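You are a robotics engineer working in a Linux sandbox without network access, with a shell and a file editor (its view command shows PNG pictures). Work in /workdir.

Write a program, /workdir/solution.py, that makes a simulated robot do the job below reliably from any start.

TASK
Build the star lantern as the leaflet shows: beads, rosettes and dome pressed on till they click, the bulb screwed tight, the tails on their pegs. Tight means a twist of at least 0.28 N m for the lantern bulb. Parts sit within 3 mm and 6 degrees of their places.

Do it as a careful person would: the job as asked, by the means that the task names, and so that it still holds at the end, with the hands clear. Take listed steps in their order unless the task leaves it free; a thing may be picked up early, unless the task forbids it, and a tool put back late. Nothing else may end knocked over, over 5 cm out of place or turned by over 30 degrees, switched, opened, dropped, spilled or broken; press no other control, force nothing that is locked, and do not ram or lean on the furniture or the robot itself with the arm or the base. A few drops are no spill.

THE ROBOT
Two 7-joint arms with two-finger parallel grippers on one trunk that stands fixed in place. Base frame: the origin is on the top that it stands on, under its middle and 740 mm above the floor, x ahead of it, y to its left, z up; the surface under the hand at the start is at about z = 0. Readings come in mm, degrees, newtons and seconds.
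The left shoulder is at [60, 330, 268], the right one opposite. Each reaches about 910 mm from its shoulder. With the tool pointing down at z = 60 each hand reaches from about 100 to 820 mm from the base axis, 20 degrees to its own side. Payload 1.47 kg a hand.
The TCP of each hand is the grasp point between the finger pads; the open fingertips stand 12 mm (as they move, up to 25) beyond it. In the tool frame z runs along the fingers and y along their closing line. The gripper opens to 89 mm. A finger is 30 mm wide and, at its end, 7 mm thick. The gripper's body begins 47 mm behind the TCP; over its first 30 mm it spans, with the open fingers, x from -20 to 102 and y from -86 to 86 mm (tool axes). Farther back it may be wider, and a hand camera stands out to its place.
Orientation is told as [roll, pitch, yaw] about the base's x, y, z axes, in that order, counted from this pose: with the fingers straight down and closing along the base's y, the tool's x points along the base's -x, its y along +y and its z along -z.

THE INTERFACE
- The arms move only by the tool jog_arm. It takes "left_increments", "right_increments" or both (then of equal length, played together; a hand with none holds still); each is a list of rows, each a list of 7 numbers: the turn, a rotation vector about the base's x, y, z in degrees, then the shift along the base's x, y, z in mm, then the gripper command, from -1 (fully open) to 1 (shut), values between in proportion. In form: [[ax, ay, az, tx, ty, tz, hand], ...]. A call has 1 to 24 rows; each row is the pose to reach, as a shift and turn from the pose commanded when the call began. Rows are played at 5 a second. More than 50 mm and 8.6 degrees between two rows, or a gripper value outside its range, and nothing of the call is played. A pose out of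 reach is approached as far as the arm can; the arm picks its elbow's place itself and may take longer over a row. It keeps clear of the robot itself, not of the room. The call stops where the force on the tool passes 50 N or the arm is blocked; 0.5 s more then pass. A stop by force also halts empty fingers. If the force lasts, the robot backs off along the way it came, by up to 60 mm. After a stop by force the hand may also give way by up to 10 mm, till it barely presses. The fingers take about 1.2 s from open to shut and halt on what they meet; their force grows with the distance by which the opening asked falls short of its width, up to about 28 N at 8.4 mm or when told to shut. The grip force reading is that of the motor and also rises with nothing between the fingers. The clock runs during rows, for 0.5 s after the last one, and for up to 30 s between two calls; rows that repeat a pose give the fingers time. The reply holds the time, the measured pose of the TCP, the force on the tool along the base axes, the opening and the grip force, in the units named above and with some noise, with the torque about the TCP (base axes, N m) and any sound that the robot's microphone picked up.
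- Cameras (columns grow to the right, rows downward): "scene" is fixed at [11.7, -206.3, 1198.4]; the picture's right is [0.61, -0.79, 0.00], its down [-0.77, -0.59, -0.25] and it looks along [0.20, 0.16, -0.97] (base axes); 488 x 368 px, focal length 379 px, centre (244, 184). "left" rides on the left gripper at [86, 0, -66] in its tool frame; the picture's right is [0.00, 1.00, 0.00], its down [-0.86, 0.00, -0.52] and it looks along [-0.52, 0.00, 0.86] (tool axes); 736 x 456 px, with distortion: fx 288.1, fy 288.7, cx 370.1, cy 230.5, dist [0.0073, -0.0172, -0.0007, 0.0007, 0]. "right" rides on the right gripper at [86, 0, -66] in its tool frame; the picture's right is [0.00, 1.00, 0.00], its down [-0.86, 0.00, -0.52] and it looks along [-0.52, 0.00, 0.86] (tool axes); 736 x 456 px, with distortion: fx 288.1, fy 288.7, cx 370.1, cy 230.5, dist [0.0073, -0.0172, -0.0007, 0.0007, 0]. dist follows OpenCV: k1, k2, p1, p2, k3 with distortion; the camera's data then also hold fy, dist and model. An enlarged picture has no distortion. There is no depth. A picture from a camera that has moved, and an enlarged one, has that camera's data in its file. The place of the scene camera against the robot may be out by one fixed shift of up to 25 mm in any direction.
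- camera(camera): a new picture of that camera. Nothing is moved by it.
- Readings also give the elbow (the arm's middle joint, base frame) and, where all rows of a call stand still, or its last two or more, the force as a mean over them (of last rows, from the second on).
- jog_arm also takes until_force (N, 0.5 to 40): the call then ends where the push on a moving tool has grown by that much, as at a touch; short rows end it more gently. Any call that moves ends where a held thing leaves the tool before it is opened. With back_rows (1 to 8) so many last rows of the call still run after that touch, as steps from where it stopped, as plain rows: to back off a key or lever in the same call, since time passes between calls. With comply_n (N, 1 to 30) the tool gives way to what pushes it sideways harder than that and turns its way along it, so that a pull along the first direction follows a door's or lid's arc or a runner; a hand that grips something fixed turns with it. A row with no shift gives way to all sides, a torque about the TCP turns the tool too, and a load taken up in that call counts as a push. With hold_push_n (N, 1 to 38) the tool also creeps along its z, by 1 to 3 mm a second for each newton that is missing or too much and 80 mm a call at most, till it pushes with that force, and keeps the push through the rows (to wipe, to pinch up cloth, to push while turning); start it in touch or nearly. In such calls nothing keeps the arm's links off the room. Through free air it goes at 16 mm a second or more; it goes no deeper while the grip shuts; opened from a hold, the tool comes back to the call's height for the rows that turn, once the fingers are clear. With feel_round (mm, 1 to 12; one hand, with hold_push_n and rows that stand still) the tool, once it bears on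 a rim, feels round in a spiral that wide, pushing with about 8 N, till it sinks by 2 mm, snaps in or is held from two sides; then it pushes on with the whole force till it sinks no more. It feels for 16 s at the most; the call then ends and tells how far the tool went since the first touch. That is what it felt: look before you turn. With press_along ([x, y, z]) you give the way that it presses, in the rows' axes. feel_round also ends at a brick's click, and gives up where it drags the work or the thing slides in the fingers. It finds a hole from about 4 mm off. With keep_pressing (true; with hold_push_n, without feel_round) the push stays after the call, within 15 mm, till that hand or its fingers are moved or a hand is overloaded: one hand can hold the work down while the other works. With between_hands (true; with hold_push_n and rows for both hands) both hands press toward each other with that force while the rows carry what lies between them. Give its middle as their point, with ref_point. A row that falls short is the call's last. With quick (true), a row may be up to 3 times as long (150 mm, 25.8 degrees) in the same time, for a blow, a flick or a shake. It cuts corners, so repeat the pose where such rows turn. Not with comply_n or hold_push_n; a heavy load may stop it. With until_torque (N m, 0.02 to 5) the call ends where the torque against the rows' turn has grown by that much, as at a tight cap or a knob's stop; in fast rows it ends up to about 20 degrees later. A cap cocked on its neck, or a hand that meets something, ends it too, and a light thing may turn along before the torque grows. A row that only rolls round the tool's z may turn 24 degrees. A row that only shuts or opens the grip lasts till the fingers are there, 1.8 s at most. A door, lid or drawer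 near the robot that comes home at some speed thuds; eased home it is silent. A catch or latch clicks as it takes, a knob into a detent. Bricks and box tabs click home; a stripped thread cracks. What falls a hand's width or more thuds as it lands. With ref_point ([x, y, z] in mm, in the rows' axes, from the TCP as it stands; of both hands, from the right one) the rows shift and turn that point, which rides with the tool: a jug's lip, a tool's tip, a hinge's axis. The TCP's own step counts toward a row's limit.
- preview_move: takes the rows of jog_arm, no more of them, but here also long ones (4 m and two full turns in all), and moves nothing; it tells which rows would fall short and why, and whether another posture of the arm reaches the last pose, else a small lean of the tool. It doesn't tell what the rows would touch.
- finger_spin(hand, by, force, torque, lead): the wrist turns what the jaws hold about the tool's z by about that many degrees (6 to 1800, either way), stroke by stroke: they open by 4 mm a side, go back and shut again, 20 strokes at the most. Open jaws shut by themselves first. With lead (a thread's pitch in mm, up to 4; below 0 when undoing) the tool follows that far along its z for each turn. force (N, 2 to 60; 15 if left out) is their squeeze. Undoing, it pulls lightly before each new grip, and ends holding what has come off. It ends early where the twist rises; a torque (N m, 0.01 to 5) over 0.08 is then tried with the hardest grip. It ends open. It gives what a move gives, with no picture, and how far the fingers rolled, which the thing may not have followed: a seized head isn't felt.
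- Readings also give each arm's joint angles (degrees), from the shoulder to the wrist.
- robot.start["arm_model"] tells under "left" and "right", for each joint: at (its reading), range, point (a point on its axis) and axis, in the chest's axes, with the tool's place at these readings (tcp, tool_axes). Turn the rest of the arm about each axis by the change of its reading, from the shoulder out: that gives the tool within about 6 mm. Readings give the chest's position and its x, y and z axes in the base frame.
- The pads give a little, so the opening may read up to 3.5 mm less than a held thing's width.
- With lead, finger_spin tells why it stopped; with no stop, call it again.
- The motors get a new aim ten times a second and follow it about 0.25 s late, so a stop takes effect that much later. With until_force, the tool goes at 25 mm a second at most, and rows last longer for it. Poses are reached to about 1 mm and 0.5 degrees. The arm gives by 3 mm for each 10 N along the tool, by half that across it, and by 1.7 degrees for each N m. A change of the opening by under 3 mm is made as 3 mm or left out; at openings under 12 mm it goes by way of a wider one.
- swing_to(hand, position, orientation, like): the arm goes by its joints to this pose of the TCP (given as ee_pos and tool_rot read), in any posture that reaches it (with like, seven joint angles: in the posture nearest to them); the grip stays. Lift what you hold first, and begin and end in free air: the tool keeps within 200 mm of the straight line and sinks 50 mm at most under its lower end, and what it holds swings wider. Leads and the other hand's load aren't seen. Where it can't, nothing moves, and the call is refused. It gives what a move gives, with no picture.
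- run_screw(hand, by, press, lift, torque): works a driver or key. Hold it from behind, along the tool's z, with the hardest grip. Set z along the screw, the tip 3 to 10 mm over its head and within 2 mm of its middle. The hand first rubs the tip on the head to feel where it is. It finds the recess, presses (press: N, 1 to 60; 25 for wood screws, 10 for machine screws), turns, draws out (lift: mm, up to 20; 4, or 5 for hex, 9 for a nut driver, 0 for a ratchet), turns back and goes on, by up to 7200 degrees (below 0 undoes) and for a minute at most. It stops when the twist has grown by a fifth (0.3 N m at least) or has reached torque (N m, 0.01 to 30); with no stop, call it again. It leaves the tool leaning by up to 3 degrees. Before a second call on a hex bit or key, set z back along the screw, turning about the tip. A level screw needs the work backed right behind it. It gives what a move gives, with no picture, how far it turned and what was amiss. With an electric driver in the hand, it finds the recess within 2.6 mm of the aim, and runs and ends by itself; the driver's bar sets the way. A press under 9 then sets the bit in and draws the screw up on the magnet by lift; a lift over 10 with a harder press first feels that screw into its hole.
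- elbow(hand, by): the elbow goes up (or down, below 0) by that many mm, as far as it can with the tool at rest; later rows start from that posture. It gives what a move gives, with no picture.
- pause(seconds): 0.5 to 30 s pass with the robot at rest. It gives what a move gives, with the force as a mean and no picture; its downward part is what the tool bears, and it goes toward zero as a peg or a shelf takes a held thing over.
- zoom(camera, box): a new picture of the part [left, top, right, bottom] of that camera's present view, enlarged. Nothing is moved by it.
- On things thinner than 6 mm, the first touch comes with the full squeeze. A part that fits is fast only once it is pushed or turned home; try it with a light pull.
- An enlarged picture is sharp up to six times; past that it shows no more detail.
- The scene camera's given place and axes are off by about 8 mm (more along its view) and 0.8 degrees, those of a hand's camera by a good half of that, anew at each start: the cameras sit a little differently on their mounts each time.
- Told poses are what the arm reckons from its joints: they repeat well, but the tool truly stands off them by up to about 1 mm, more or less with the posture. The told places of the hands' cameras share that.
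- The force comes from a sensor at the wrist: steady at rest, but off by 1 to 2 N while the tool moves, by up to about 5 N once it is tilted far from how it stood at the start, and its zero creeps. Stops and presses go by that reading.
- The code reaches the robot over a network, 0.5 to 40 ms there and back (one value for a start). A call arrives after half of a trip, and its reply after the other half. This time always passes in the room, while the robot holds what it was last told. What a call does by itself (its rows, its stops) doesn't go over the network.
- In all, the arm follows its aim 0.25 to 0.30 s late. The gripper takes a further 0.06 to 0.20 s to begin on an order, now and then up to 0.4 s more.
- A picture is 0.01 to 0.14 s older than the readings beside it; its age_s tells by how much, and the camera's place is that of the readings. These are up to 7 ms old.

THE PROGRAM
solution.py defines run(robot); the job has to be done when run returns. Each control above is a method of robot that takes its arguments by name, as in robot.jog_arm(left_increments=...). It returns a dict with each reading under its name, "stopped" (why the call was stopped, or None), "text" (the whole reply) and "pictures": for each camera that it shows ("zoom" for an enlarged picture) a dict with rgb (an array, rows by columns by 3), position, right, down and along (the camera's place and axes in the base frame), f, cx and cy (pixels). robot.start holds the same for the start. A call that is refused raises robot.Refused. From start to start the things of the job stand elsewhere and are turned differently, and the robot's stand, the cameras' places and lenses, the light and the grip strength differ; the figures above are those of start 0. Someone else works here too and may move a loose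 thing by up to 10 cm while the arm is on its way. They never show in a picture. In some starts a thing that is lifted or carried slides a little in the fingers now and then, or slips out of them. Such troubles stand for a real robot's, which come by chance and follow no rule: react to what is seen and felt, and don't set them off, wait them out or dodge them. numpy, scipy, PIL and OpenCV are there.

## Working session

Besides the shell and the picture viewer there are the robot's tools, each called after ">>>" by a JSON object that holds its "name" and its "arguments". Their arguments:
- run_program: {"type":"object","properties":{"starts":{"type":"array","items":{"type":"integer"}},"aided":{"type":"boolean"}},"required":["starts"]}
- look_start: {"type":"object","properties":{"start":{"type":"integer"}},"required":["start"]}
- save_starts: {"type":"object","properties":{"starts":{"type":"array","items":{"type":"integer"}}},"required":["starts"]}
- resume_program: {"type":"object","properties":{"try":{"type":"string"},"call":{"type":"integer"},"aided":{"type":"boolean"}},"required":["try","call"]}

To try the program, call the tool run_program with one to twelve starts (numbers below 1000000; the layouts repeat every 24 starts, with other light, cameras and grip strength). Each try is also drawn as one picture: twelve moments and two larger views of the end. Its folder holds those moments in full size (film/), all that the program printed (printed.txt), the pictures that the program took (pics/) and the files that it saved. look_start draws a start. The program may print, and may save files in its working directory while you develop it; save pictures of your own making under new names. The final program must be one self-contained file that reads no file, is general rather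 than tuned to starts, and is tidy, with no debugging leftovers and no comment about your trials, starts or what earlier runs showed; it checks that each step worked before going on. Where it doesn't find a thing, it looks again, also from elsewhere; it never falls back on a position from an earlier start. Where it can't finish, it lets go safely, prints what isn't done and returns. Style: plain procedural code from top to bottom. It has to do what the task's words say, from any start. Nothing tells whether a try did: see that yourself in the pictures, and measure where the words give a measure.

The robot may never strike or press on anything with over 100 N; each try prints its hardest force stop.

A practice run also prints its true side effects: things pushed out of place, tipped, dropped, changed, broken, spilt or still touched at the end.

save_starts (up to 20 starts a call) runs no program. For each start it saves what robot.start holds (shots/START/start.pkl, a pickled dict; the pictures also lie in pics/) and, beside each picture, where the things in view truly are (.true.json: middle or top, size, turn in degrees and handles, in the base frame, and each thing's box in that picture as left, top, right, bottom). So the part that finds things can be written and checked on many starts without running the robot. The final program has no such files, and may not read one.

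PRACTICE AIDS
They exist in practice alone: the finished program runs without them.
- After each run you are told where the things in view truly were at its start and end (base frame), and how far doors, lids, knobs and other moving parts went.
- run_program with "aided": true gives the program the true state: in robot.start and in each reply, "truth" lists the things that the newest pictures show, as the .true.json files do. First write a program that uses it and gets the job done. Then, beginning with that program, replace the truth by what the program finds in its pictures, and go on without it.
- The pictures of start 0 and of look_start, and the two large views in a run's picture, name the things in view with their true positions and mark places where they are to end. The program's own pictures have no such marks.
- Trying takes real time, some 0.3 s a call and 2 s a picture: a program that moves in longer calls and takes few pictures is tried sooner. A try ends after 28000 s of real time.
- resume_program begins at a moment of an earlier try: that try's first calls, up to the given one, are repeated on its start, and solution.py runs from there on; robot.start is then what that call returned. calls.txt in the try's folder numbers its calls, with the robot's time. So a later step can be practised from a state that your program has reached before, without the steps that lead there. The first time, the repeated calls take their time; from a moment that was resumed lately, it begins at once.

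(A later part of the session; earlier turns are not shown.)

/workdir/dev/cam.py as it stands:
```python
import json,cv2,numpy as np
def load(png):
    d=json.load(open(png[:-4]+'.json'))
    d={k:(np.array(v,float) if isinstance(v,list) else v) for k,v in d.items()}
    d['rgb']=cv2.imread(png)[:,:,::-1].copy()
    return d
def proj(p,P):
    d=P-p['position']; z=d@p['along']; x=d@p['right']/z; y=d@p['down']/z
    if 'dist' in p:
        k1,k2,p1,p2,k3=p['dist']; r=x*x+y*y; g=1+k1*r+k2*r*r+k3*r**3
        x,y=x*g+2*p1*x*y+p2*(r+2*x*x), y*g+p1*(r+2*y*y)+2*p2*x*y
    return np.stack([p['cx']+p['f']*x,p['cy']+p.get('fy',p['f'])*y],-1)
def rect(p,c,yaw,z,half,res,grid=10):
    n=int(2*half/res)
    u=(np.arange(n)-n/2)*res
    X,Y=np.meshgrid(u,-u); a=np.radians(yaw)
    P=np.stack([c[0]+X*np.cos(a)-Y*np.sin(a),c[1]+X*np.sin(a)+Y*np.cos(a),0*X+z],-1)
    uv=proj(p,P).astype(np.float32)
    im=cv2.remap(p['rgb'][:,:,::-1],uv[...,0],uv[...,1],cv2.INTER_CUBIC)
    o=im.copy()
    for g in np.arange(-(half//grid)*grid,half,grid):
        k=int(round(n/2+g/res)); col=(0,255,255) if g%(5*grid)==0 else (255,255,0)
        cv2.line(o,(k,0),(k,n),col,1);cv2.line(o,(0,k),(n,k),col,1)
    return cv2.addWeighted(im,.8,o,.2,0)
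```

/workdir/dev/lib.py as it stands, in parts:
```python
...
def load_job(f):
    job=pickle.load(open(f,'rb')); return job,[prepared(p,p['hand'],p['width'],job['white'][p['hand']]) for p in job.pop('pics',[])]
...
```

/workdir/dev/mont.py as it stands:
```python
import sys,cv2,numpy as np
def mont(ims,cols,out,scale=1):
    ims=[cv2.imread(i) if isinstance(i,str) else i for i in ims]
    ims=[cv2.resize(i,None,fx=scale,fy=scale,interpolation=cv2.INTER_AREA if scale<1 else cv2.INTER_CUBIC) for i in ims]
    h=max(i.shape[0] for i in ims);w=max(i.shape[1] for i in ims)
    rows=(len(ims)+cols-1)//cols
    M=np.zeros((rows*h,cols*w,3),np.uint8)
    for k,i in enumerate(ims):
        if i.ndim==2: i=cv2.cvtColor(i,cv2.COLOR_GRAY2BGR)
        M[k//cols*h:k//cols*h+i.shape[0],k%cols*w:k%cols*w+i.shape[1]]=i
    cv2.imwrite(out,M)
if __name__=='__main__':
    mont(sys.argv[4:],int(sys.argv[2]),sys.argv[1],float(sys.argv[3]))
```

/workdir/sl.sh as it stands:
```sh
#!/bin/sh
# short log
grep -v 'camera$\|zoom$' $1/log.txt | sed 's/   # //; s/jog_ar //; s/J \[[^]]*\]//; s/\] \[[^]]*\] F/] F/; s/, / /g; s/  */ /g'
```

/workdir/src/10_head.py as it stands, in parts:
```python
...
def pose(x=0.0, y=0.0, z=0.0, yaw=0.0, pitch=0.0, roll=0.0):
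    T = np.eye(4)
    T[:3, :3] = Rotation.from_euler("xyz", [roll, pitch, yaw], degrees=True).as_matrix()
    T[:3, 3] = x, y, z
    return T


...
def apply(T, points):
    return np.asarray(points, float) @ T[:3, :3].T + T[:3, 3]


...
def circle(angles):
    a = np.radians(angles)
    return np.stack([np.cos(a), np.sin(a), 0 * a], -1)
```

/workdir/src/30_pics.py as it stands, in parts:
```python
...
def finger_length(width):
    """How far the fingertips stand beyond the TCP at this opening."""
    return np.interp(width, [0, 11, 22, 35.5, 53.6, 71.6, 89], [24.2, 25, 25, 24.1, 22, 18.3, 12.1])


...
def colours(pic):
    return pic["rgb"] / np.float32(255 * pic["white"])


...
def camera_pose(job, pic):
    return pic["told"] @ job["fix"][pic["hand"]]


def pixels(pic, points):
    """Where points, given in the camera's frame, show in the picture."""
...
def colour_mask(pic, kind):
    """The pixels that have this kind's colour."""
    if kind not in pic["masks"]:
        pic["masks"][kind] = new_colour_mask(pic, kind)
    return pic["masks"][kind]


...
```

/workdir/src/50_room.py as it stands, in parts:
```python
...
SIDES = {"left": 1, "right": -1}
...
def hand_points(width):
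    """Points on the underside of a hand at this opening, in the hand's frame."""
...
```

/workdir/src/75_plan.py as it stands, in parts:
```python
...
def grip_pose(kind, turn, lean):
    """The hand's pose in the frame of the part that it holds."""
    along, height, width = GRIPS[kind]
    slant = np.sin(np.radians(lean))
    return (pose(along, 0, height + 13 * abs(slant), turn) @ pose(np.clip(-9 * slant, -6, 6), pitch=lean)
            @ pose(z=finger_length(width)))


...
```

```bash
cd /workdir && cat dev/lib.py dev/t26.py dev/sub.py dev/t11.py; ls runs/023_start*/*.pkl | tr '\n' ' '
```

```text
import glob,pickle,sys,json
sys.path.insert(0,'/workdir/dev')
exec(compile(''.join(open(f).read() for f in sorted(glob.glob('/workdir/src/*.py'))),'SRC','exec'))
from mont import mont
from cam import load
np.set_printoptions(precision=2,suppress=True,linewidth=170)
def draw(job,pic,kind,T,im=None,col=(0,255,0)):
    if im is None: im=(255*(pic['rgb'][:,:,::-1]/255)**.8).astype(np.uint8).copy()
    M=inv(camera_pose(job,pic))@T
    P=FRAME_POINTS if kind=='frame' else np.vstack([outline(pic,kind,M)[0]]+[r*circle(np.arange(0,360,20))+[x,0,z] for x,z,r in HOLES.get(kind,[])])
    for u,v in np.clip(pixels(pic,apply(M,P)),-100,2000): cv2.circle(im,(int(round(u)),int(round(v))),1,col,-1)
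    return im
KN={'lantern frame':'frame','red star point':'point','blue collar':'collar','pink lantern tail':'tail','yellow bead':'bead','green rosette':'rosette'}
def truth_list(t):
    out={}
    for x in t:
        k=KN.get(x['name'],'bulb' if 'bulb' in x['name'] else 'dome' if 'dome' in x['name'] else x['name'])
        T=pose(*x['centre'][:2],0,x['yaw'])@{'frame':pose(0,2.5),'point':pose(-4.3),'tail':pose(-38)}.get(k,np.eye(4))
        out[(k,*x['centre'])]={'kind':k,'pose':T}
    return list(out.values())
def survey_data(s):
    d=glob.glob(f'/workdir/runs/00[78]_start{s}')[0]
    fs=[f for f in sorted(glob.glob(d+'/pics/*.png')) if 'scene' not in f][:10]
    return [prepared(load(f),'left' if 'left' in f else 'right',89) for f in fs],truth_list(pickle.load(open(d+'/truth.pkl','rb')))
def log(*a): pass
def truths(run):
    f=open(run+'/truths.pkl','rb'); out=[]
    try:
        while 1: out.append(pickle.load(f))
    except EOFError: return out
def load_job(f):
    job=pickle.load(open(f,'rb')); return job,[prepared(p,p['hand'],p['width'],job['white'][p['hand']]) for p in job.pop('pics',[])]
def draw_map(job,centre,half=300,hands=(),scale=2):
    h=height_maps(job)[0]
    im=cv2.applyColorMap(np.uint8(255*np.sqrt((h/350).clip(0,1))),cv2.COLORMAP_JET); im[h==0]=0
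    im=cv2.resize(im,None,fx=scale,fy=scale,interpolation=cv2.INTER_NEAREST)
    for P in hands:
        for p in P:
            if p[2]<120: cv2.circle(im,tuple(np.int32((p[1::-1]-CORNER[::-1])/CELL*scale+scale/2)),1,(255,255,255),-1)
    im=np.pad(im,((400,400),(400,400),(0,0))); i,j=np.int32((np.array(centre[:2])-CORNER)/CELL*scale)+400; n=int(half/CELL*scale)
    return im[i-n:i+n,j-n:j+n][::-1,::-1].copy()
def rectified(job,pic,centre,half=300,n=480,z=5):
    x,y=np.meshgrid(np.linspace(half,-half,n),np.linspace(half,-half,n),indexing='ij'); P=np.stack([x+centre[0],y+centre[1],0*x+z],-1)
    return np.uint8(255*(sample(pic['rgb'],pixels(pic,apply(inv(camera_pose(job,pic)),P)))[...,::-1]/255)**.7).copy()
import re
def run_calls(run):
    """call number -> (hand, H, width) of the latest reading of each hand, and the text lines following"""
    out={}; last={}; n=0
    for l in open(run+'/log.txt'):
        m=re.match(r' +# (\d+) t\d+ \S+ (l|r) .*?\[([-\d., ]+)\] \[([-\d., ]+)\] F .* w ([-\d.]+)',l)
        if m:
            p,r=eval(m.group(3)),eval(m.group(4)); last=dict(last); last[{'l':'left','r':'right'}[m.group(2)]]=(pose(*p,*r[::-1]),float(m.group(5)))
        m=re.match(r' +# (\d+)',l)
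        if m: n=int(m.group(1)); out[n]=dict(last,lines=[])
        elif n: out[n]['lines'].append(l.strip())
    return out
def run_job(run):
    job=pickle.load(open(run+'/survey.pkl','rb')); job.pop('pics'); job['calls']=run_calls(run); job['run']=run; return job
def run_pic(job,n):
    fs=sorted((f for f in glob.glob(job['run']+'/pics/*.png') if '/000_' not in f),key=lambda f:int(f.split('/')[-1].split('_')[0]))
    ns=[int(l.split()[1]) for l in open(job['run']+'/log.txt') if re.match(r' +# \d+ (camera|zoom)$',l.rstrip())]
    k=ns.index(n); f=fs[k]; g=f if 'zoom' not in f else fs[k-1]
    hand='left' if 'left' in g else 'right'; H,w=job['calls'][n][hand]
    return prepared(load(f),hand,w,job['white'][hand]),H
from lib import *
import lib
lib.log=print
ims=[]
for f in sys.argv[1:]:
    job,pics=load_job('/workdir/runs/'+f+'.pkl'); kind,place=job['kind'],job['place']
    T,o=fit_any_way(job,pics,kind,place)
    for p in pics:
        im=draw(job,p,kind,T); v=patch_at(job,p,kind,place); c,_=cv2.findContours(np.uint8(v['patch']),cv2.RETR_LIST,cv2.CHAIN_APPROX_NONE); cv2.drawContours(im,[2*x for x in c],-1,(255,0,255),1)
        u,w=np.int32(pixels(p,apply(inv(camera_pose(job,p)),place))); im=np.pad(im,((200,200),(200,200),(0,0))); ims.append(im[w+80:w+320,u+80:u+320])
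mont(ims,6,'/workdir/pics/a.png',1)
def sub(f,a,b,n=1):
    f=f if '/' in f else __import__('glob').glob('/workdir/src/'+f+'*')[0]
    s=open(f).read(); assert a in s,(f,a); assert n!=1 or s.count(a)==1,(f,a,s.count(a)); open(f,'w').write(s.replace(a,b))
def func(f,name,text):
    """replace a top-level function"""
    import re
    f=__import__('glob').glob('/workdir/src/'+f+'*')[0]; s=open(f).read()
    a=s.index('def '+name+'('); b=s.index('\n\n\n',a)+3
    open(f,'w').write(s[:a]+(text.strip('\n')+'\n\n\n' if text else '')+s[b:])
from lib import *
import time
for f in sorted(glob.glob('/workdir/runs/013_*')):
    s=int(f.split('start')[1]); tr=truth_list(pickle.load(open(glob.glob(f'/workdir/runs/00[78]_start{s+24}')[0]+'/truth.pkl','rb')))
    job=pickle.load(open(f+'/survey.pkl','rb')); pics=[prepared(p,p['hand'],p['width'],job['white'][p['hand']]) for p in job.pop('pics')]
    job.update(loose=[],load=[],seated=[],barred=[])
    t0=time.time(); note_things(job,pics); job['clutter']=map_clutter(job,pics); T=job['loose']
    print(s,len(T),'%.0fs'%(time.time()-t0),' '.join(t['kind'][:2]+'%.0f'%min([apart(t['pose'],u['pose']) for u in T if u['kind']==t['kind']]+[999]) for t in tr if t['kind']!='frame'))
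    line=''
    for kind in COUNTS:
        for n in range(12):
            if not loose_things(job,kind): break
            t0=time.time(); st=plan(job,kind); line+=' %s%s%.0f%s(%.0fs)'%(kind[:2],st['hand'][0].upper(),st['cost'],'*' if st['seat'] is None else '',time.time()-t0)
            if st['seat'] is None: st['thing']['pose']=st['spot']
            else: job['loose']=[t for t in job['loose'] if t is not st['thing']]; job['seated'].append((kind,st['seat']))
    print(line)
runs/023_start1/after_point.pkl runs/023_start1/plan241.pkl runs/023_start1/plan299.pkl runs/023_start1/stray117.pkl runs/023_start1/stray161.pkl runs/023_start1/stray191.pkl runs/023_start1/stray299.pkl runs/023_start1/stray330.pkl runs/023_start1/stray359.pkl runs/023_start1/stray394.pkl runs/023_start1/stray475.pkl runs/023_start1/stray500.pkl runs/023_start1/stray538.pkl runs/023_start1/stray585.pkl runs/023_start1/stray617.pkl runs/023_start1/stray639.pkl runs/023_start1/stray664.pkl runs/023_start1/stray86.pkl runs/023_start1/survey.pkl runs/023_start1/truths.pkl runs/023_start19/after_bead.pkl runs/023_start19/after_collar.pkl runs/023_start19/after_point.pkl runs/023_start19/stray1022.pkl runs/023_start19/stray184.pkl runs/023_start19/stray209.pkl runs/023_start19/stray240.pkl runs/023_start19/stray285.pkl runs/023_start19/stray364.pkl runs/023_start19/stray424.pkl runs/023_start19/stray457.pkl runs/023_start19/stray491.pkl runs/023_start19/stray519.pkl runs/023_start19/stray553.pkl runs/023_start19/stray585.pkl runs/023_start19/stray614.pkl runs/023_start19/stray648.pkl runs/023_start19/stray678.pkl runs/023_start19/stray712.pkl runs/023_start19/stray736.pkl runs/023_start19/stray798.pkl runs/023_start19/stray824.pkl runs/023_start19/stray857.pkl runs/023_start19/stray891.pkl runs/023_start19/stray921.pkl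 runs/023_start19/stray955.pkl runs/023_start19/stray991.pkl runs/023_start19/survey.pkl runs/023_start19/truths.pkl runs/023_start2/after_bead.pkl runs/023_start2/after_collar.pkl runs/023_start2/after_point.pkl runs/023_start2/plan606.pkl runs/023_start2/plan611.pkl runs/023_start2/plan613.pkl runs/023_start2/plan617.pkl runs/023_start2/stray1012.pkl runs/023_start2/stray104.pkl runs/023_start2/stray1041.pkl runs/023_start2/stray1070.pkl runs/023_start2/stray1103.pkl runs/023_start2/stray1144.pkl runs/023_start2/stray1176.pkl runs/023_start2/stray1204.pkl runs/023_start2/stray1234.pkl runs/023_start2/stray1267.pkl runs/023_start2/stray1300.pkl runs/023_start2/stray1329.pkl runs/023_start2/stray1362.pkl runs/023_start2/stray1395.pkl runs/023_start2/stray1423.pkl runs/023_start2/stray1452.pkl runs/023_start2/stray212.pkl runs/023_start2/stray255.pkl runs/023_start2/stray292.pkl runs/023_start2/stray322.pkl runs/023_start2/stray352.pkl runs/023_start2/stray395.pkl runs/023_start2/stray425.pkl runs/023_start2/stray458.pkl runs/023_start2/stray489.pkl runs/023_start2/stray519.pkl runs/023_start2/stray548.pkl runs/023_start2/stray606.pkl runs/023_start2/stray652.pkl runs/023_start2/stray683.pkl runs/023_start2/stray713.pkl runs/023_start2/stray742.pkl runs/023_start2/stray788.pkl runs/023_start2/stray820.pkl runs/023_start2/stray866.pkl runs/023_start2/stray895.pkl runs/023_start2/stray924.pkl runs/023_start2/stray953.pkl runs/023_start2/stray982.pkl runs/023_start2/survey.pkl runs/023_start2/truths.pkl runs/023_start8/after_bead.pkl runs/023_start8/after_collar.pkl runs/023_start8/after_point.pkl runs/023_start8/plan97.pkl runs/023_start8/stray1007.pkl runs/023_start8/stray1037.pkl runs/023_start8/stray1067.pkl runs/023_start8/stray1100.pkl runs/023_start8/stray1130.pkl runs/023_start8/stray1162.pkl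 runs/023_start8/stray1192.pkl runs/023_start8/stray121.pkl runs/023_start8/stray1225.pkl runs/023_start8/stray1255.pkl runs/023_start8/stray151.pkl runs/023_start8/stray192.pkl runs/023_start8/stray282.pkl runs/023_start8/stray313.pkl runs/023_start8/stray344.pkl runs/023_start8/stray378.pkl runs/023_start8/stray410.pkl runs/023_start8/stray471.pkl runs/023_start8/stray503.pkl runs/023_start8/stray532.pkl runs/023_start8/stray567.pkl runs/023_start8/stray675.pkl runs/023_start8/stray708.pkl runs/023_start8/stray739.pkl runs/023_start8/stray769.pkl runs/023_start8/stray799.pkl runs/023_start8/stray828.pkl runs/023_start8/stray859.pkl runs/023_start8/stray889.pkl runs/023_start8/stray918.pkl runs/023_start8/stray948.pkl runs/023_start8/stray97.pkl runs/023_start8/stray977.pkl runs/023_start8/survey.pkl runs/023_start8/truths.pkl runs/023_start9/after_point.pkl runs/023_start9/plan207.pkl runs/023_start9/plan264.pkl runs/023_start9/plan291.pkl runs/023_start9/plan318.pkl runs/023_start9/plan345.pkl runs/023_start9/plan370.pkl runs/023_start9/plan395.pkl runs/023_start9/plan418.pkl runs/023_start9/plan441.pkl runs/023_start9/plan468.pkl runs/023_start9/plan495.pkl runs/023_start9/plan519.pkl runs/023_start9/plan546.pkl runs/023_start9/plan573.pkl runs/023_start9/plan600.pkl runs/023_start9/plan623.pkl runs/023_start9/plan650.pkl runs/023_start9/plan674.pkl runs/023_start9/plan701.pkl runs/023_start9/plan728.pkl runs/023_start9/plan756.pkl runs/023_start9/stray106.pkl runs/023_start9/stray139.pkl runs/023_start9/stray158.pkl runs/023_start9/stray264.pkl runs/023_start9/stray291.pkl runs/023_start9/stray318.pkl runs/023_start9/stray345.pkl runs/023_start9/stray370.pkl runs/023_start9/stray395.pkl runs/023_start9/stray418.pkl runs/023_start9/stray441.pkl runs/023_start9/stray468.pkl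 runs/023_start9/stray495.pkl runs/023_start9/stray519.pkl runs/023_start9/stray546.pkl runs/023_start9/stray573.pkl runs/023_start9/stray600.pkl runs/023_start9/stray623.pkl runs/023_start9/stray650.pkl runs/023_start9/stray674.pkl runs/023_start9/stray701.pkl runs/023_start9/stray728.pkl runs/023_start9/stray756.pkl runs/023_start9/stray780.pkl runs/023_start9/survey.pkl runs/023_start9/truths.pkl 
```

```bash
cd /workdir && python3 dev/rep.py runs/023_start8 runs/023_start2; cat runs/025_start1/printed.txt; cat runs/024_start1/printed.txt | head -40; df -h . | tail -1; free -m
```

```text
023_start8 calib.3 found20 min1.7 .|@69 poL c3 DROP any@97(z19 t158 .97/.81) |@97 poL c204* any@121(z13 t26 .96/.69) |@121 poL c21* any@151(z-2 t2 .96/.94) .|@164 poL c3 DROP any@192(z3 t9 .97/.93) ..|@223 poL c20* .|@254 beL c3 DROP any@282(z28 t150 .84/.37) |@282 beL c38* held@291(-1.4 .2 -.0 t85 m.72) any@313(z19 t148 .89/.67) |@313 beL c27* held@322(-1.7 -.4 -1.0 t83 m.53) any@344(z14 t123 .96/.76) |@344 beL c36* held@353(.3 -.4 -.3 t66 m.88) any@378(z9 t89 .93/.78) |@378 beL c43* held@388(-.5 1.2 -.7 t24 m.86) any@410(z1 t0 .97/.96) ++|@444 beL c3 DROP any@471(z14 t121 .95/.74) |@471 beL c47* held@481(.1 .1 -1.1 t56 m.76) any@503(z10 t91 .95/.79) |@503 beL c31* held@512(-.6 .6 -.3 t60 m.99) any@532(z9 t85 .88/.76) |@532 beR c9* held@544(-2.0 1.0 .5 t13 m.89) any@567(z0 t0 .96/.96) +++|@616 coL c3 chk(12 m.99 c.83) +|@648 roL c10 DROP any@675(z2 t28 .89/.83) |@675 roL c1* held@686(.0 .0 .0 t0 m.40) any@708(z2 t30 .92/.85) |@708 roL c0* held@719(-1.4 .1 -1.6 t0 m.47) any@739(z2 t30 .90/.83) |@739 roL c2* any@769(z2 t39 .92/.81) |@769 roL c1* held@778(-.7 -.1 -.8 t0 m.47) any@799(z2 t26 .91/.85) |@799 roL c2* held@808(-.9 .4 -.7 t2 m.51) any@828(z2 t30 .92/.84) |@828 roL c0* held@839(.0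 .0 .0 t0 m.40) any@859(z3 t30 .91/.84) |@859 roL c2* any@889(z2 t30 .92/.85) |@889 roL c1* held@898(.0 .0 .0 t0 m.40) any@918(z2 t30 .91/.83) |@918 roL c1* held@927(-.5 .2 -1.6 t0 m.46) any@948(z2 t30 .92/.85) |@948 roL c0* held@957(.0 .0 .0 t0 m.40) any@977(z2 t30 .90/.83) |@977 roL c2* any@1007(z2 t31 .93/.85) |@1007 roL c1* held@1016(-1.6 .3 -1.2 t0 m.49) any@1037(z2 t30 .90/.83) |@1037 roL c1* held@1046(.0 .0 .0 t0 m.40) any@1067(z2 t30 .92/.85) |@1067 roL c1* REFUSED@1076 held@1079(-1.3 .2 -1.6 t0 m.49) SHORT@1084 any@1100(z2 t32 .91/.82) |@1100 roL c2* any@1130(z2 t28 .92/.84) |@1130 roL c1* held@1141(-1.1 -.1 -1.7 t0 m.48) SHORT@1146 any@1162(z2 t28 .91/.84) |@1162 roL c2* held@1171(-1.0 .5 -1.1 t1 m.50) any@1192(z2 t30 .92/.84) |@1192 roL c0* REFUSED@1201 held@1204(-.9 .5 -3.4 t1 m.46) any@1225(z2 t30 .91/.83) |@1225 roL c2* any@1255(z2 t41 .92/.82) |@1255 roL c1* held@1264(-.9 .4 .4 t0 m.49) |
023_start2 calib.7 found20 min3.0 .|@75 poL c3 chk(1 m.49 c.98) DROP any@104(z-2 t2 .97/.94) ...|@153 poL c58* chk(1 m.57 c.91) .|@185 beR c2 DROP any@212(z12 t178 .97/.97) +|@228 beR c3 DROP any@255(z14 t122 .97/.79) |@255 beR c24* SHORT@262 SHORT@264 SHORT@265 REFUSED@268 held@271(1.6 -1.0 .2 t61 m.71) any@292(z14 t124 .96/.76) |@292 beR c20* held@301(.3 -.6 -.7 t62 m.84) any@322(z9 t90 .94/.78) |@322 beR c9* held@331(.1 .1 1.2 t25 m.92) any@352(z12 t176 .96/.95) +|@367 beR c5 DROP any@395(z4 t2 .72/.60) |@395 beR c5* any@425(z17 t170 .89/.70) |@425 beL c32* held@436(.2 -.4 .7 t103 m.76) any@458(z14 t125 .96/.79) |@458 beR c19* held@468(.1 .1 -.8 t61 m.82) any@489(z14 t127 .96/.75) |@489 beR c20* held@498(.6 -.4 .0 t66 m.87) any@519(z9 t88 .94/.76) |@519 beR c8* held@527(4.2 -.1 -.5 t12 m.52) any@548(z12 t177 .96/.95) ++|@579 beR c13 DROP SHORT@594 SHORT@595 SHORT@600 any@606(z5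 t42 .87/.67 v2) |@606 beR c78* chk(2 m.64 c.85) |@611 beR c76* chk(0 m.49 c.84) |@613 beL c85* SHORT@617 |@617 beR c86* chk(7 m.67 c.70) held@631(.0 .0 .0 t6 m.40) any@652(z17 t174 .91/.72) |@652 beR c34* held@662(-.5 -.4 .3 t109 m.94) any@683(z14 t124 .96/.75) |@683 beR c19* held@692(1.7 -1.0 .2 t61 m.74) any@713(z7 t75 .91/.71) |@713 beR c4* held@721(1.0 -.7 -.4 t5 m.71) any@742(z12 t178 .97/.96) +|@757 coL c4 DROP any@788(z11 t14 .98/.80) |@788 coL c1* any@820(z-1 t0 .99/.98) .|@836 roR c10 DROP any@866(z13 t29 .93/.62) |@866 roR c0* any@895(z3 t40 .90/.78) |@895 roR c1* held@903(.4 -.1 .0 t0 m.51) any@924(z2 t39 .91/.80) |@924 roR c1* held@932(-.2 -.3 -1.4 t0 m.55) any@953(z2 t40 .90/.79) |@953 roR c1* held@961(-.6 .1 -.4 t0 m.51) any@982(z2 t37 .91/.81) |@982 roR c1* held@990(-1.2 -.4 -.5 t0 m.50) any@1012(z2 t49 .90/.79) |@1012 roR c1* held@1020(.0 .0 .0 t0 m.40) any@1041(z2 t39 .90/.79) |@1041 roR c0* any@1070(z2 t30 .91/.84) |@1070 roL c1* chk(3 m.58 c.93) held@1081(.0 .0 .0 t0 m.40) any@1103(z11 t172 .90/.90) +|@1117 roR c10 DROP any@1144(z15 t161 .90/.81) |@1144 roR c32* chk(0 m.64 c.93) held@1155(-.2 .8 2.1 t100 m.66) any@1176(z9 t26 .90/.73) |@1176 roR c1* held@1184(-.4 -1.4 -.2 t1 m.51) any@1204(z9 t30 .89/.73) |@1204 roR c0* held@1213(.4 -.3 .2 t1 m.53) any@1234(z8 t30 .91/.74) |@1234 roL c1* chk(1 m.61 c.96) held@1245(.6 -1.5 .1 t1 m.47) any@1267(z8 t30 .91/.73) |@1267 roL c0* held@1278(.0 .0 .0 t0 m.40) any@1300(z8 t32 .90/.68) |@1300 roR c1* held@1308(.0 .0 .0 t0 m.40) any@1329(z8 t32 .91/.69) |@1329 roL c2* chk(2 m.57 c.96) held@1340(.0 .0 .0 t0 m.40) any@1362(z8 t30 .91/.74) |@1362 roL c0* held@1373(.0 .0 .0 t0 m.40) any@1395(z8 t32 .90/.69) |@1395 roR c0* held@1403(.0 .0 .0 t0 m.40) any@1423(z8 t30 .91/.73) |@1423 roR c1* held@1432(1.1 .1 .4 t0 m.56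) any@1452(z10 t30 .89/.72) |@1452 roR c1* held@1461(.7 .4 -.1 t0 m.52) |
right 12 180 -42:90 -35:90 -28:92 up10 -35:98
right 12 8 44:92 55:92 65:90 75:88 85:86 up10 55:98
right 12 30 44:95 55:95 65:94 75:92 up10 55:101
right 46 180 -42:89 -35:89 -28:89 up10 -35:96
right 46 8 44:89 55:88 65:86 75:84 85:84 up10 55:94
right 46 30 44:100 55:100 65:96 75:95 up10 55:106
right 89 180 -42:78 -35:78 -28:80 up10 -35:80
right 89 8 44:84 55:71 65:68 75:64 85:60 up10 55:71
right 89 30 44:98 55:95 65:90 75:86 up10 55:95
left 46 200 -42:89 -35:89 -21:90
left 46 25 44:86 55:86 65:83 75:82
left 89 200 -42:77 -35:78 -21:88
left 89 25 44:83 55:70 65:66 75:64
/dev/vda        252G  4.4G   77G   6% /
               total        used        free      shared  buff/cache   available
Mem:            3984         363        3259          13         596        3621
Swap:              0           0           0
```

```bash
cd /workdir/dev && cat > t27.py <<'E'
from lib import *
D=[]
for l in open('/workdir/runs/025_start1/printed.txt'):
    w=l.split()
    if not w or w[0] not in SIDES: continue
    W=int(w[1]); yaw=int(w[2])+(20 if w[0]=='right' else 0); dz=0
    for x in w[3:]:
        if x=='up10': dz=10; continue
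        lean,r=map(float,x.split(':')); D.append((W,yaw,lean,dz,r-.75))
Hs=[pose(*(r*circle(20))[:2],dz)@grip_pose('rosette',yaw,lean) for W,yaw,lean,dz,r in D]
def g(H,P,z0): return norm(np.minimum(apply(H,P)-[0,0,z0],[1e9,1e9,0]),axis=1).min()
for z0 in (50,55,60,65):
    v=np.array([g(H,hand_points(d[0])[:84],z0) for H,d in zip(Hs,D)]); print(z0,v.min(),v.max(),v.std())
def res(p): return [g(H,[[a*p[0],s*(d[0]/2+p[1]),p[2]-finger_length(d[0])+z] for a in(1,-1) for s in(1,-1) for z in (0,20,40)],p[3])-p[4] for H,d in zip(Hs,D)]
s=least_squares(res,[15,3,0,55,86],loss='soft_l1'); print(s.x,np.array(res(s.x)))
v=[g(H,hand_points(d[0])[:84],55) for H,d in zip(Hs,D)]
print(' '.join('%d/%d/%d:%.0f'%(*d[:3],x) for d,x in zip(D,v)))
E
python3 t27.py; ../sl.sh ../runs/023_start1 | sed -n '/PLAN bead/,$p' | head -60 | cut -c1-200
```

```text
50 73.97635594921564 90.52118223643288 3.0776493749183524
55 74.65745721845647 92.09114059453626 3.118844299775204
60 75.66353545219958 93.90139465696873 3.1861060264193575
65 76.98185030204762 95.93834301802877 3.2732679898691766
[ -0.     5.85  15.92  79.07 111.08] [-1.24 -1.7  -0.35  0.62 -0.58  1.34  1.36  1.34  1.26  1.97 -2.12 -0.32  0.48  0.42  0.21  1.43  0.73  0.14  2.29 -1.39  0.07  0.45  0.77  2.59  0.56 -1.89  0.37 -0.88
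  0.25  0.9   2.27  0.45  0.28 -1.67  2.7  -3.3  -2.09 -1.75 -1.49 -7.54 -2.49 -0.57 -0.69 -0.23 -4.7   1.43  0.73 -1.14 -2.63 -0.37 -0.81  0.32  1.48  0.45  5.01  3.86
 -2.29 -1.9  -0.17]
12/200/-42:80 12/200/-35:81 12/200/-28:84 12/200/-35:84 12/28/44:80 12/28/55:81 12/28/65:80 12/28/75:80 12/28/85:80 12/28/55:83 12/50/44:80 12/50/55:80 12/50/65:80 12/50/75:80 12/50/55:83 46/200/-42:82 46/200/-35:83 46/200/-28:84 46/200/-35:86 46/28/44:79 46/28/55:79 46/28/65:79 46/28/75:79 46/28/85:81 46/28/55:82 46/50/44:80 46/50/55:80 46/50/65:78 46/50/75:79 46/50/55:83 89/200/-42:85 89/200/-35:84 89/200/-28:86 89/200/-35:84 89/28/44:85 89/28/55:77 89/28/65:77 89/28/75:77 89/28/85:77 89/28/55:75 89/50/44:80 89/50/55:80 89/50/65:79 89/50/75:79 89/50/55:78 46/200/-42:82 46/200/-35:83 46/200/-21:87 46/25/44:78 46/25/55:79 46/25/65:77 46/25/75:78 89/200/-42:84 89/200/-35:84 89/200/-21:92 89/25/44:86 89/25/55:78 89/25/65:78 89/25/75:79
PLAN bead 2.89 right [ 287.41 -440.99] lean 0.0 0 seat 1 None
273 t511 r [401.5 -37.4 189.6] F [0.8 0.0 -0.1] Tz 0.0 w 32.7 0.0 
274 t513 swing_ r [286.9 -441.7 189.9] F [0.4 0.2 0.0] Tz 0.0 w 32.7 0.0 
275 t515 r [287.6 -440.2 97.3] F [0.5 0.5 0.1] Tz 0.0 w 32.7 0.2 
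check bead [-0.43 -0.25 0. -0. -0. 0. ] 0.99 0.96
277 t516 r [286.8 -441.6 51.1] F [0.7 0.0 0.0] Tz 0.01 w 32.7 0.1 
278 t518 r {'until_force': 6} [286.6 -440.7 27.7] F [0.4 0.2 0.2] Tz 0.0 w 32.7 0.1 
279 t520 r [287.1 -441.6 27.8] F [0.8 0.5 0.2] Tz 0.01 w 18.6 28.1 
DROP bead
280 t525 r [407.2 -164.5 88.4] F [0.4 0.5 -0.1] Tz 0.01 w 33.1 0.1 
281 t527 r [406.6 -164.1 138.4] F [0.3 0.4 0.3] Tz 0.0 w 0.0 21.8 
282 t528 r [406.6 -164.1 138.4] F [0.3 0.3 0.3] Tz 0.0 w 0.0 22.0 
283 t530 r [407.1 -165.2 198.5] F [0.1 -0.2 -0.1] Tz 0.0 w 0.0 21.4 
284 t535 r [411.5 -171.6 197.3] F [0.4 0.3 0.0] Tz 0.0 w 88.9 0.1 
286 t538 swing_ r [414.8 -159.7 197.0] F [0.9 -0.2 0.3] Tz 0.01 w 88.9 0.1 
288 t541 r [401.8 -156.2 196.8] F [0.5 0.3 -0.1] Tz 0.0 w 88.9 0.2 
290 t547 r [374.5 -227.4 142.9] F [0.7 0.1 0.3] Tz 0.0 w 88.9 0.1 
291 t549 r [369.6 -238.1 134.2] F [0.5 0.3 0.2] Tz 0.01 w 88.9 0.1 
294 t552 r [382.9 -215.1 133.4] F [0.5 0.3 0.2] Tz 0.0 w 88.9 0.0 
297 t556 r [359.7 -202.1 132.9] F [0.4 0.7 -0.2] Tz 0.01 w 88.9 0.0 
anyway bead [ 359.5 -223.97 11.78] 103.38 0.94 0.75 3
PLAN bead 179.35 right [ 359.5 -223.97] lean 96.0 0 seat None [476.22 36.22]
300 t562 r [375.5 -217.1 103.4] F [0.3 0.1 0.1] Tz 0.01 w 32.7 0.0 
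check bead [-0.03 0.09 0.17 0.85 -0.13 0.21] 0.93 0.88
302 t564 r [375.1 -218.1 59.4] F [0.7 0.1 -0.1] Tz 0.01 w 32.7 0.1 
303 t566 r {'until_force': 6} [375.9 -216.7 35.8] F [0.4 0.0 1.1] Tz 0.03 w 32.7 0.0 stopped in row 2: FORCE
304 t568 r [375.8 -216.7 35.9] F [0.5 0.2 0.2] Tz 0.01 w 17.1 28.2 
305 t573 r [465.5 28.0 44.0] F [1.0 0.1 0.3] Tz 0.09 w 17.1 27.9 
held bead [-1.04 -0.27 -2.36] tilt 36.57 0.97
308 t574 r [465.4 28.2 39.9] F [0.6 0.6 0.0] Tz 0.02 w 17.1 28.0 
309 t576 r {'until_force': 4} [465.4 28.4 31.1] F [0.7 0.3 1.4] Tz 0.05 w 17.1 28.1 stopped in row 5: FORCE
310 t577 r [465.4 28.4 31.4] F [1.4 0.6 2.4] Tz 0.07 w 29.6 0.1 
311 t578 r [465.0 27.7 90.5] F [0.5 0.2 0.3] Tz 0.03 w 29.6 0.0 
312 t584 r [302.0 -107.9 189.8] F [0.2 0.5 0.1] Tz 0.0 w 88.5 0.1 
313 t589 swing_ r [173.4 -639.2 330.0] F [0.1 0.2 -0.1] Tz 0.0 w 88.5 0.0 
314 t591 swing_ l [424.2 65.4 197.1] F [0.5 -0.3 0.2] Tz 0.01 w 88.5 0.0 
315 t593 l [473.1 30.5 197.0] F [0.4 -0.4 0.2] Tz 0.01 w 88.5 0.1 
317 t597 l [485.9 33.6 196.5] F [0.5 -0.4 0.1] Tz 0.0 w 88.5 0.0 
319 t601 l [482.6 45.4 197.6] F [0.6 -0.5 0.4] Tz 0.0 w 88.5 0.2 
321 t606 l [484.4 26.5 132.0] F [0.5 -0.5 0.4] Tz 0.01 w 88.5 0.0 
322 t607 l [484.4 26.5 131.8] F [0.5 -0.4 0.4] Tz 0.0 w 88.5 0.0 
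325 t611 l [503.9 45.3 131.0] F [0.3 -0.2 -0.1] Tz 0.0 w 88.5 0.1 
328 t615 l [485.1 63.3 132.0] F [0.6 -0.4 0.4] Tz 0.0 w 88.5 0.1 
anyway bead [480.02 41.06 9.46] 88.0 0.94 0.75 3
PLAN bead 21.63 left [480.02 41.06] lean 84.0 0 seat None [325.2 104.8]
331 t623 l [465.7 83.0 109.2] F [0.5 -0.3 0.2] Tz 0.0 w 32.3 0.1 
332 t626 l [492.5 53.0 98.6] F [0.4 -0.1 0.2] Tz 0.0 w 32.3 0.1 
check bead [-0. -0.45 -0.52 -1.65 -0.06 0.06] 0.86 0.99
334 t628 l [492.5 53.2 55.7] F [0.2 -0.4 0.2] Tz 0.0 w 32.3 0.2 
335 t630 l {'until_force': 6} [491.7 52.1 29.0] F [0.5 -0.2 0.3] Tz -0.01 w 32.3 0.0 
336 t631 l [491.7 52.1 29.0] F [0.7 -0.2 0.4] Tz -0.01 w 19.4 28.2 
337 t636 l [322.9 107.0 47.9] F [0.4 -0.1 0.2] Tz 0.01 w 19.4 27.8 
held bead [ 2.21 0.46 -0.27] tilt 54.1 0.99
340 t637 l [322.4 107.1 42.8] F [0.5 -0.3 0.1] Tz 0.01 w 19.4 27.5 
341 t639 l {'until_force': 4} [322.3 107.8 32.7] F [0.5 -0.2 0.9] Tz 0.02 w 19.4 28.1 stopped in row 5: FORCE
342 t640 l [322.3 107.8 32.6] F [0.7 -0.2 0.3] Tz 0.02 w 31.2 0.1 
343 t642 l [322.6 107.9 92.8] F [0.8 -0.7 0.1] Tz 0.0 w 31.2 0.1 
344 t646 l [316.6 99.7 196.5] F [0.6 -0.7 -0.1] Tz 0.0 w 88.9 0.1 
346 t650 l [329.5 99.7 197.8] F [0.4 -0.5 0.0] Tz 0.0 w 88.9 0.1 
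348 t654 l [329.7 113.6 196.9] F [0.5 -0.6 0.2] Tz 0.01 w 88.9 0.1 
```

```bash
cd /workdir/dev && cat > t28.py <<'E'
from lib import *
ims=[]
for f in ['023_start8/stray708','023_start2/stray895','023_start2/stray1204','023_start19/stray921']:
    job,pics=load_job('/workdir/runs/'+f+'.pkl'); kind,place=job['kind'],job['place']
    for p in pics[:2]:
        u,w=np.int32(pixels(p,apply(inv(camera_pose(job,p)),place))); cut=lambda im:np.pad(im,((200,200),(200,200),(0,0)))[w+60:w+340,u+60:u+340]
        c=cv2.GaussianBlur(colours(p),(0,0),.8); hue,sat,val=cv2.split(cv2.cvtColor(c,cv2.COLOR_RGB2HSV))
        m=np.dstack([colour_mask(p,'rosette'),(hue>66)&(hue<170)&(sat>.2)&(sat*val>.02),(hue>52)&(hue<170)&(sat>.2)&(sat*val>.02)])
        ims+=[cut(np.uint8(255*c.clip(0,1)[...,::-1]**.6)),cut(np.uint8(m*255))]
mont(ims,4,'/workdir/pics/a.png',.8)
E
python3 t28.py
```

```text
(no output)
```

View /workdir/pics/a.png

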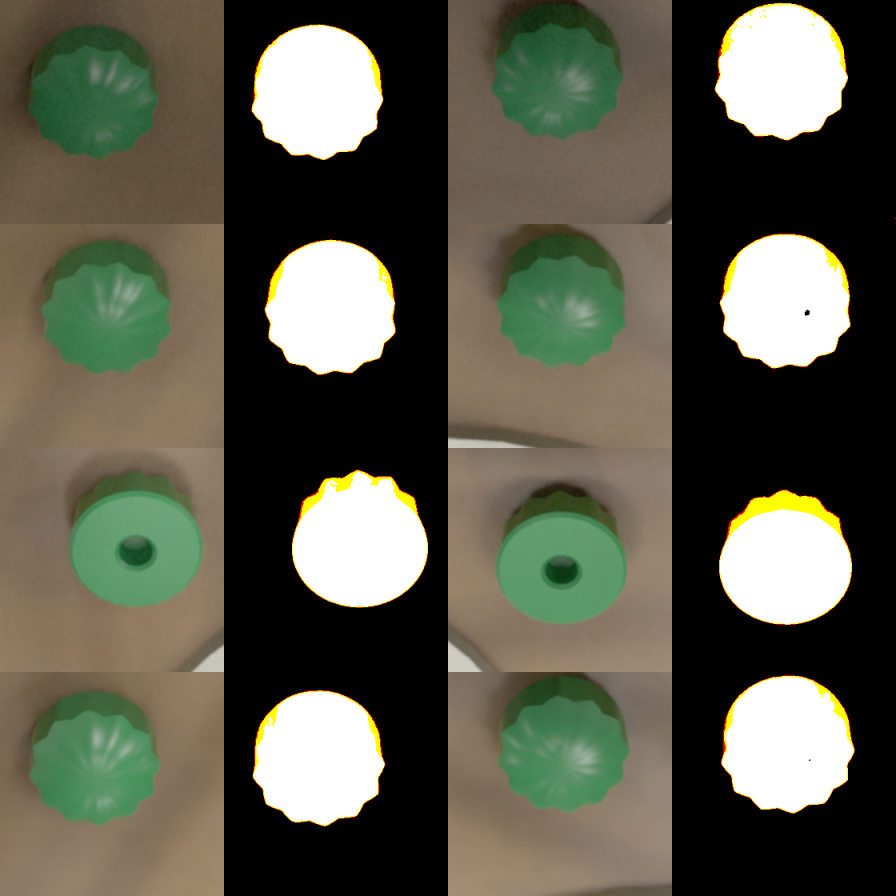

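```bash
cd /workdir && grep -E '# (260|261|262|264|265|268|269|594|595|600|617) ' runs/023_start2/log.txt | cut -c1-420; grep -E '# (1075|1076|1084|1146) ' runs/023_start8/log.txt | cut -c1-420; grep -A1 '# 255 \|# 613 ' runs/023_start2/log.txt | cut -c1-200;  grep 'PLAN' runs/023_start2/log.txt | sed -n 10,12p
```

```text
   # 260 t483 jog_ar r  [432.6, -306.4, 26.1] [-1.5, -2.2, -20.3] F [-0.1, 0.7, 0.2] Tz -0.04 w 18.8 27.9 J [10  6 -6 -4] 
   # 261 t488 jog_ar r  [326.3, -79.0, 80.9] [-1.1, 26.1, -95.3] F [-0.6, 0.2, -0.6] Tz -0.04 w 18.8 27.4 J [32 -9  8 60] 
   # 262 t493 jog_ar r  [427.8, -90.2, 80.6] [-0.5, 57.5, -178.0] F [-1.0, 0.9, 0.0] Tz -0.14 w 18.8 28.4 J [130  61 -71 174] right hand out of reach, approached as far as the arm can: row 16 (row 16: the arm would meet the robot's body; short by 5.0 mm and 2.0 degrees)
   # 264 t497 jog_ar r  [264.2, -96.9, 166.9] [0.1, 11.8, -177.7] F [-0.1, 0.7, -0.2] Tz -0.04 w 18.8 27.3 J [ 174    7 -120  175] right hand out of reach, approached as far as the arm can: row 11 (row 11: joint 1, 5 at its end (1 is at the shoulder); short by 11.0 mm and 2.0 degrees)
   # 265 t500 jog_ar r  [408.4, -106.4, 79.1] [0.2, 54.0, 176.0] F [-0.8, 0.5, 0.0] Tz -0.05 w 18.8 28.2 J [131  58 -68 162] right hand out of reach, approached as far as the arm can: row 11 (row 11: the arm would meet the robot's body; short by 19.0 mm and 6.0 degrees)
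   # 268 swing_to REFUSED it found no way there; nothing moved
   # 269 t510 jog_ar r  [425.5, -109.6, 36.7] [0.1, 59.9, 175.2] F [-0.4, 1.2, -0.1] Tz -0.15 w 18.8 27.4 J [106  52 -36  59] 
   # 594 t1092 jog_ar l  [198.7, -145.5, 189.5] [-0.1, 7.2, 60.0] F [0.2, 0.3, -0.8] Tz -0.02 w 88.8 0.1 J [62  3  9  6] left hand out of reach, approached as far as the arm can: row 4 (row 4: the arm would meet the other arm; short by 28.0 mm and 4.0 degrees)
   # 595 t1094 jog_ar l  [199.6, -145.8, 189.6] [-0.1, 7.2, 60.5] F [0.2, 0.1, -0.8] Tz -0.02 w 88.8 0.0 J [62  3  9  5] left hand out of reach, approached as far as the arm can: row 2 (row 2: the arm would meet the other arm; short by 12.0 mm and 7.0 degrees)
   # 600 t1107 jog_ar l  [229.0, -204.5, 139.6] [0.1, 11.4, 70.6] F [0.4, 0.3, -0.8] Tz -0.03 w 88.8 0.1 J [56 17 15  4] left hand out of reach, approached as far as the arm can: row 2 (row 2: the arm would meet the other arm; short by 6.0 mm and 5.0 degrees)
   # 617 t1148 jog_ar l  [219.1, -194.5, 140.3] [9.9, 15.9, 57.5] F [0.3, 0.2, -0.8] Tz -0.02 w 33.2 0.1 J [61 20  5 20] left hand out of reach, approached as far as the arm can: row 8 (row 8: the arm would meet the other arm; short by 17.0 mm and 2.0 degrees)
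   # 1075 t1906 jog_ar l  [357.9, 265.3, 190.5] [-0.3, 0.4, 166.6] F [0.9, 0.3, -1.6] Tz 0.0 w 33.6 28.2 J [ 134   50 -129   38] 
   # 1076 swing_to REFUSED it found no way there; nothing moved
   # 1084 t1916 jog_ar l  [472.3, 222.7, 98.6] [0.4, 30.3, 165.1] F [0.7, 0.0, -1.1] Tz -0.01 w 88.8 0.0 J [ 83  -1 -55  66] left hand out of reach, approached as far as the arm can: row 2 (row 2: the arm can't take that pose from this posture; short by 38.0 mm and 7.0 degrees)
   # 1146 t2028 jog_ar l  [473.7, 221.7, 98.3] [0.1, 30.2, 164.8] F [1.0, -0.2, -1.1] Tz 0.0 w 88.8 0.0 J [ 85   0 -57  70] left hand out of reach, approached as far as the arm can: row 2 (row 2: the arm can't take that pose from this posture; short by 39.0 mm and 8.0 degrees)
   # 255 zoom
anyway bead [ 441.1  -309.87   13.95] 121.98 0.97 0.79 3
--
   # 613 camera
check bead [-0.29  0.21 -0.25  2.94  0.17 -3.25] 0.49 0.84
PLAN bead 2.75 right [ 506.66 -430.97] lean 0.0 0 seat 1 None
PLAN bead 23.79 right [ 441.1  -309.87] lean 120.0 0 seat None [ 432.13 -110.  ]
PLAN bead 19.54 right [ 442.76 -112.91] lean 120.0 0 seat None [302.04 -27.6 ]
```

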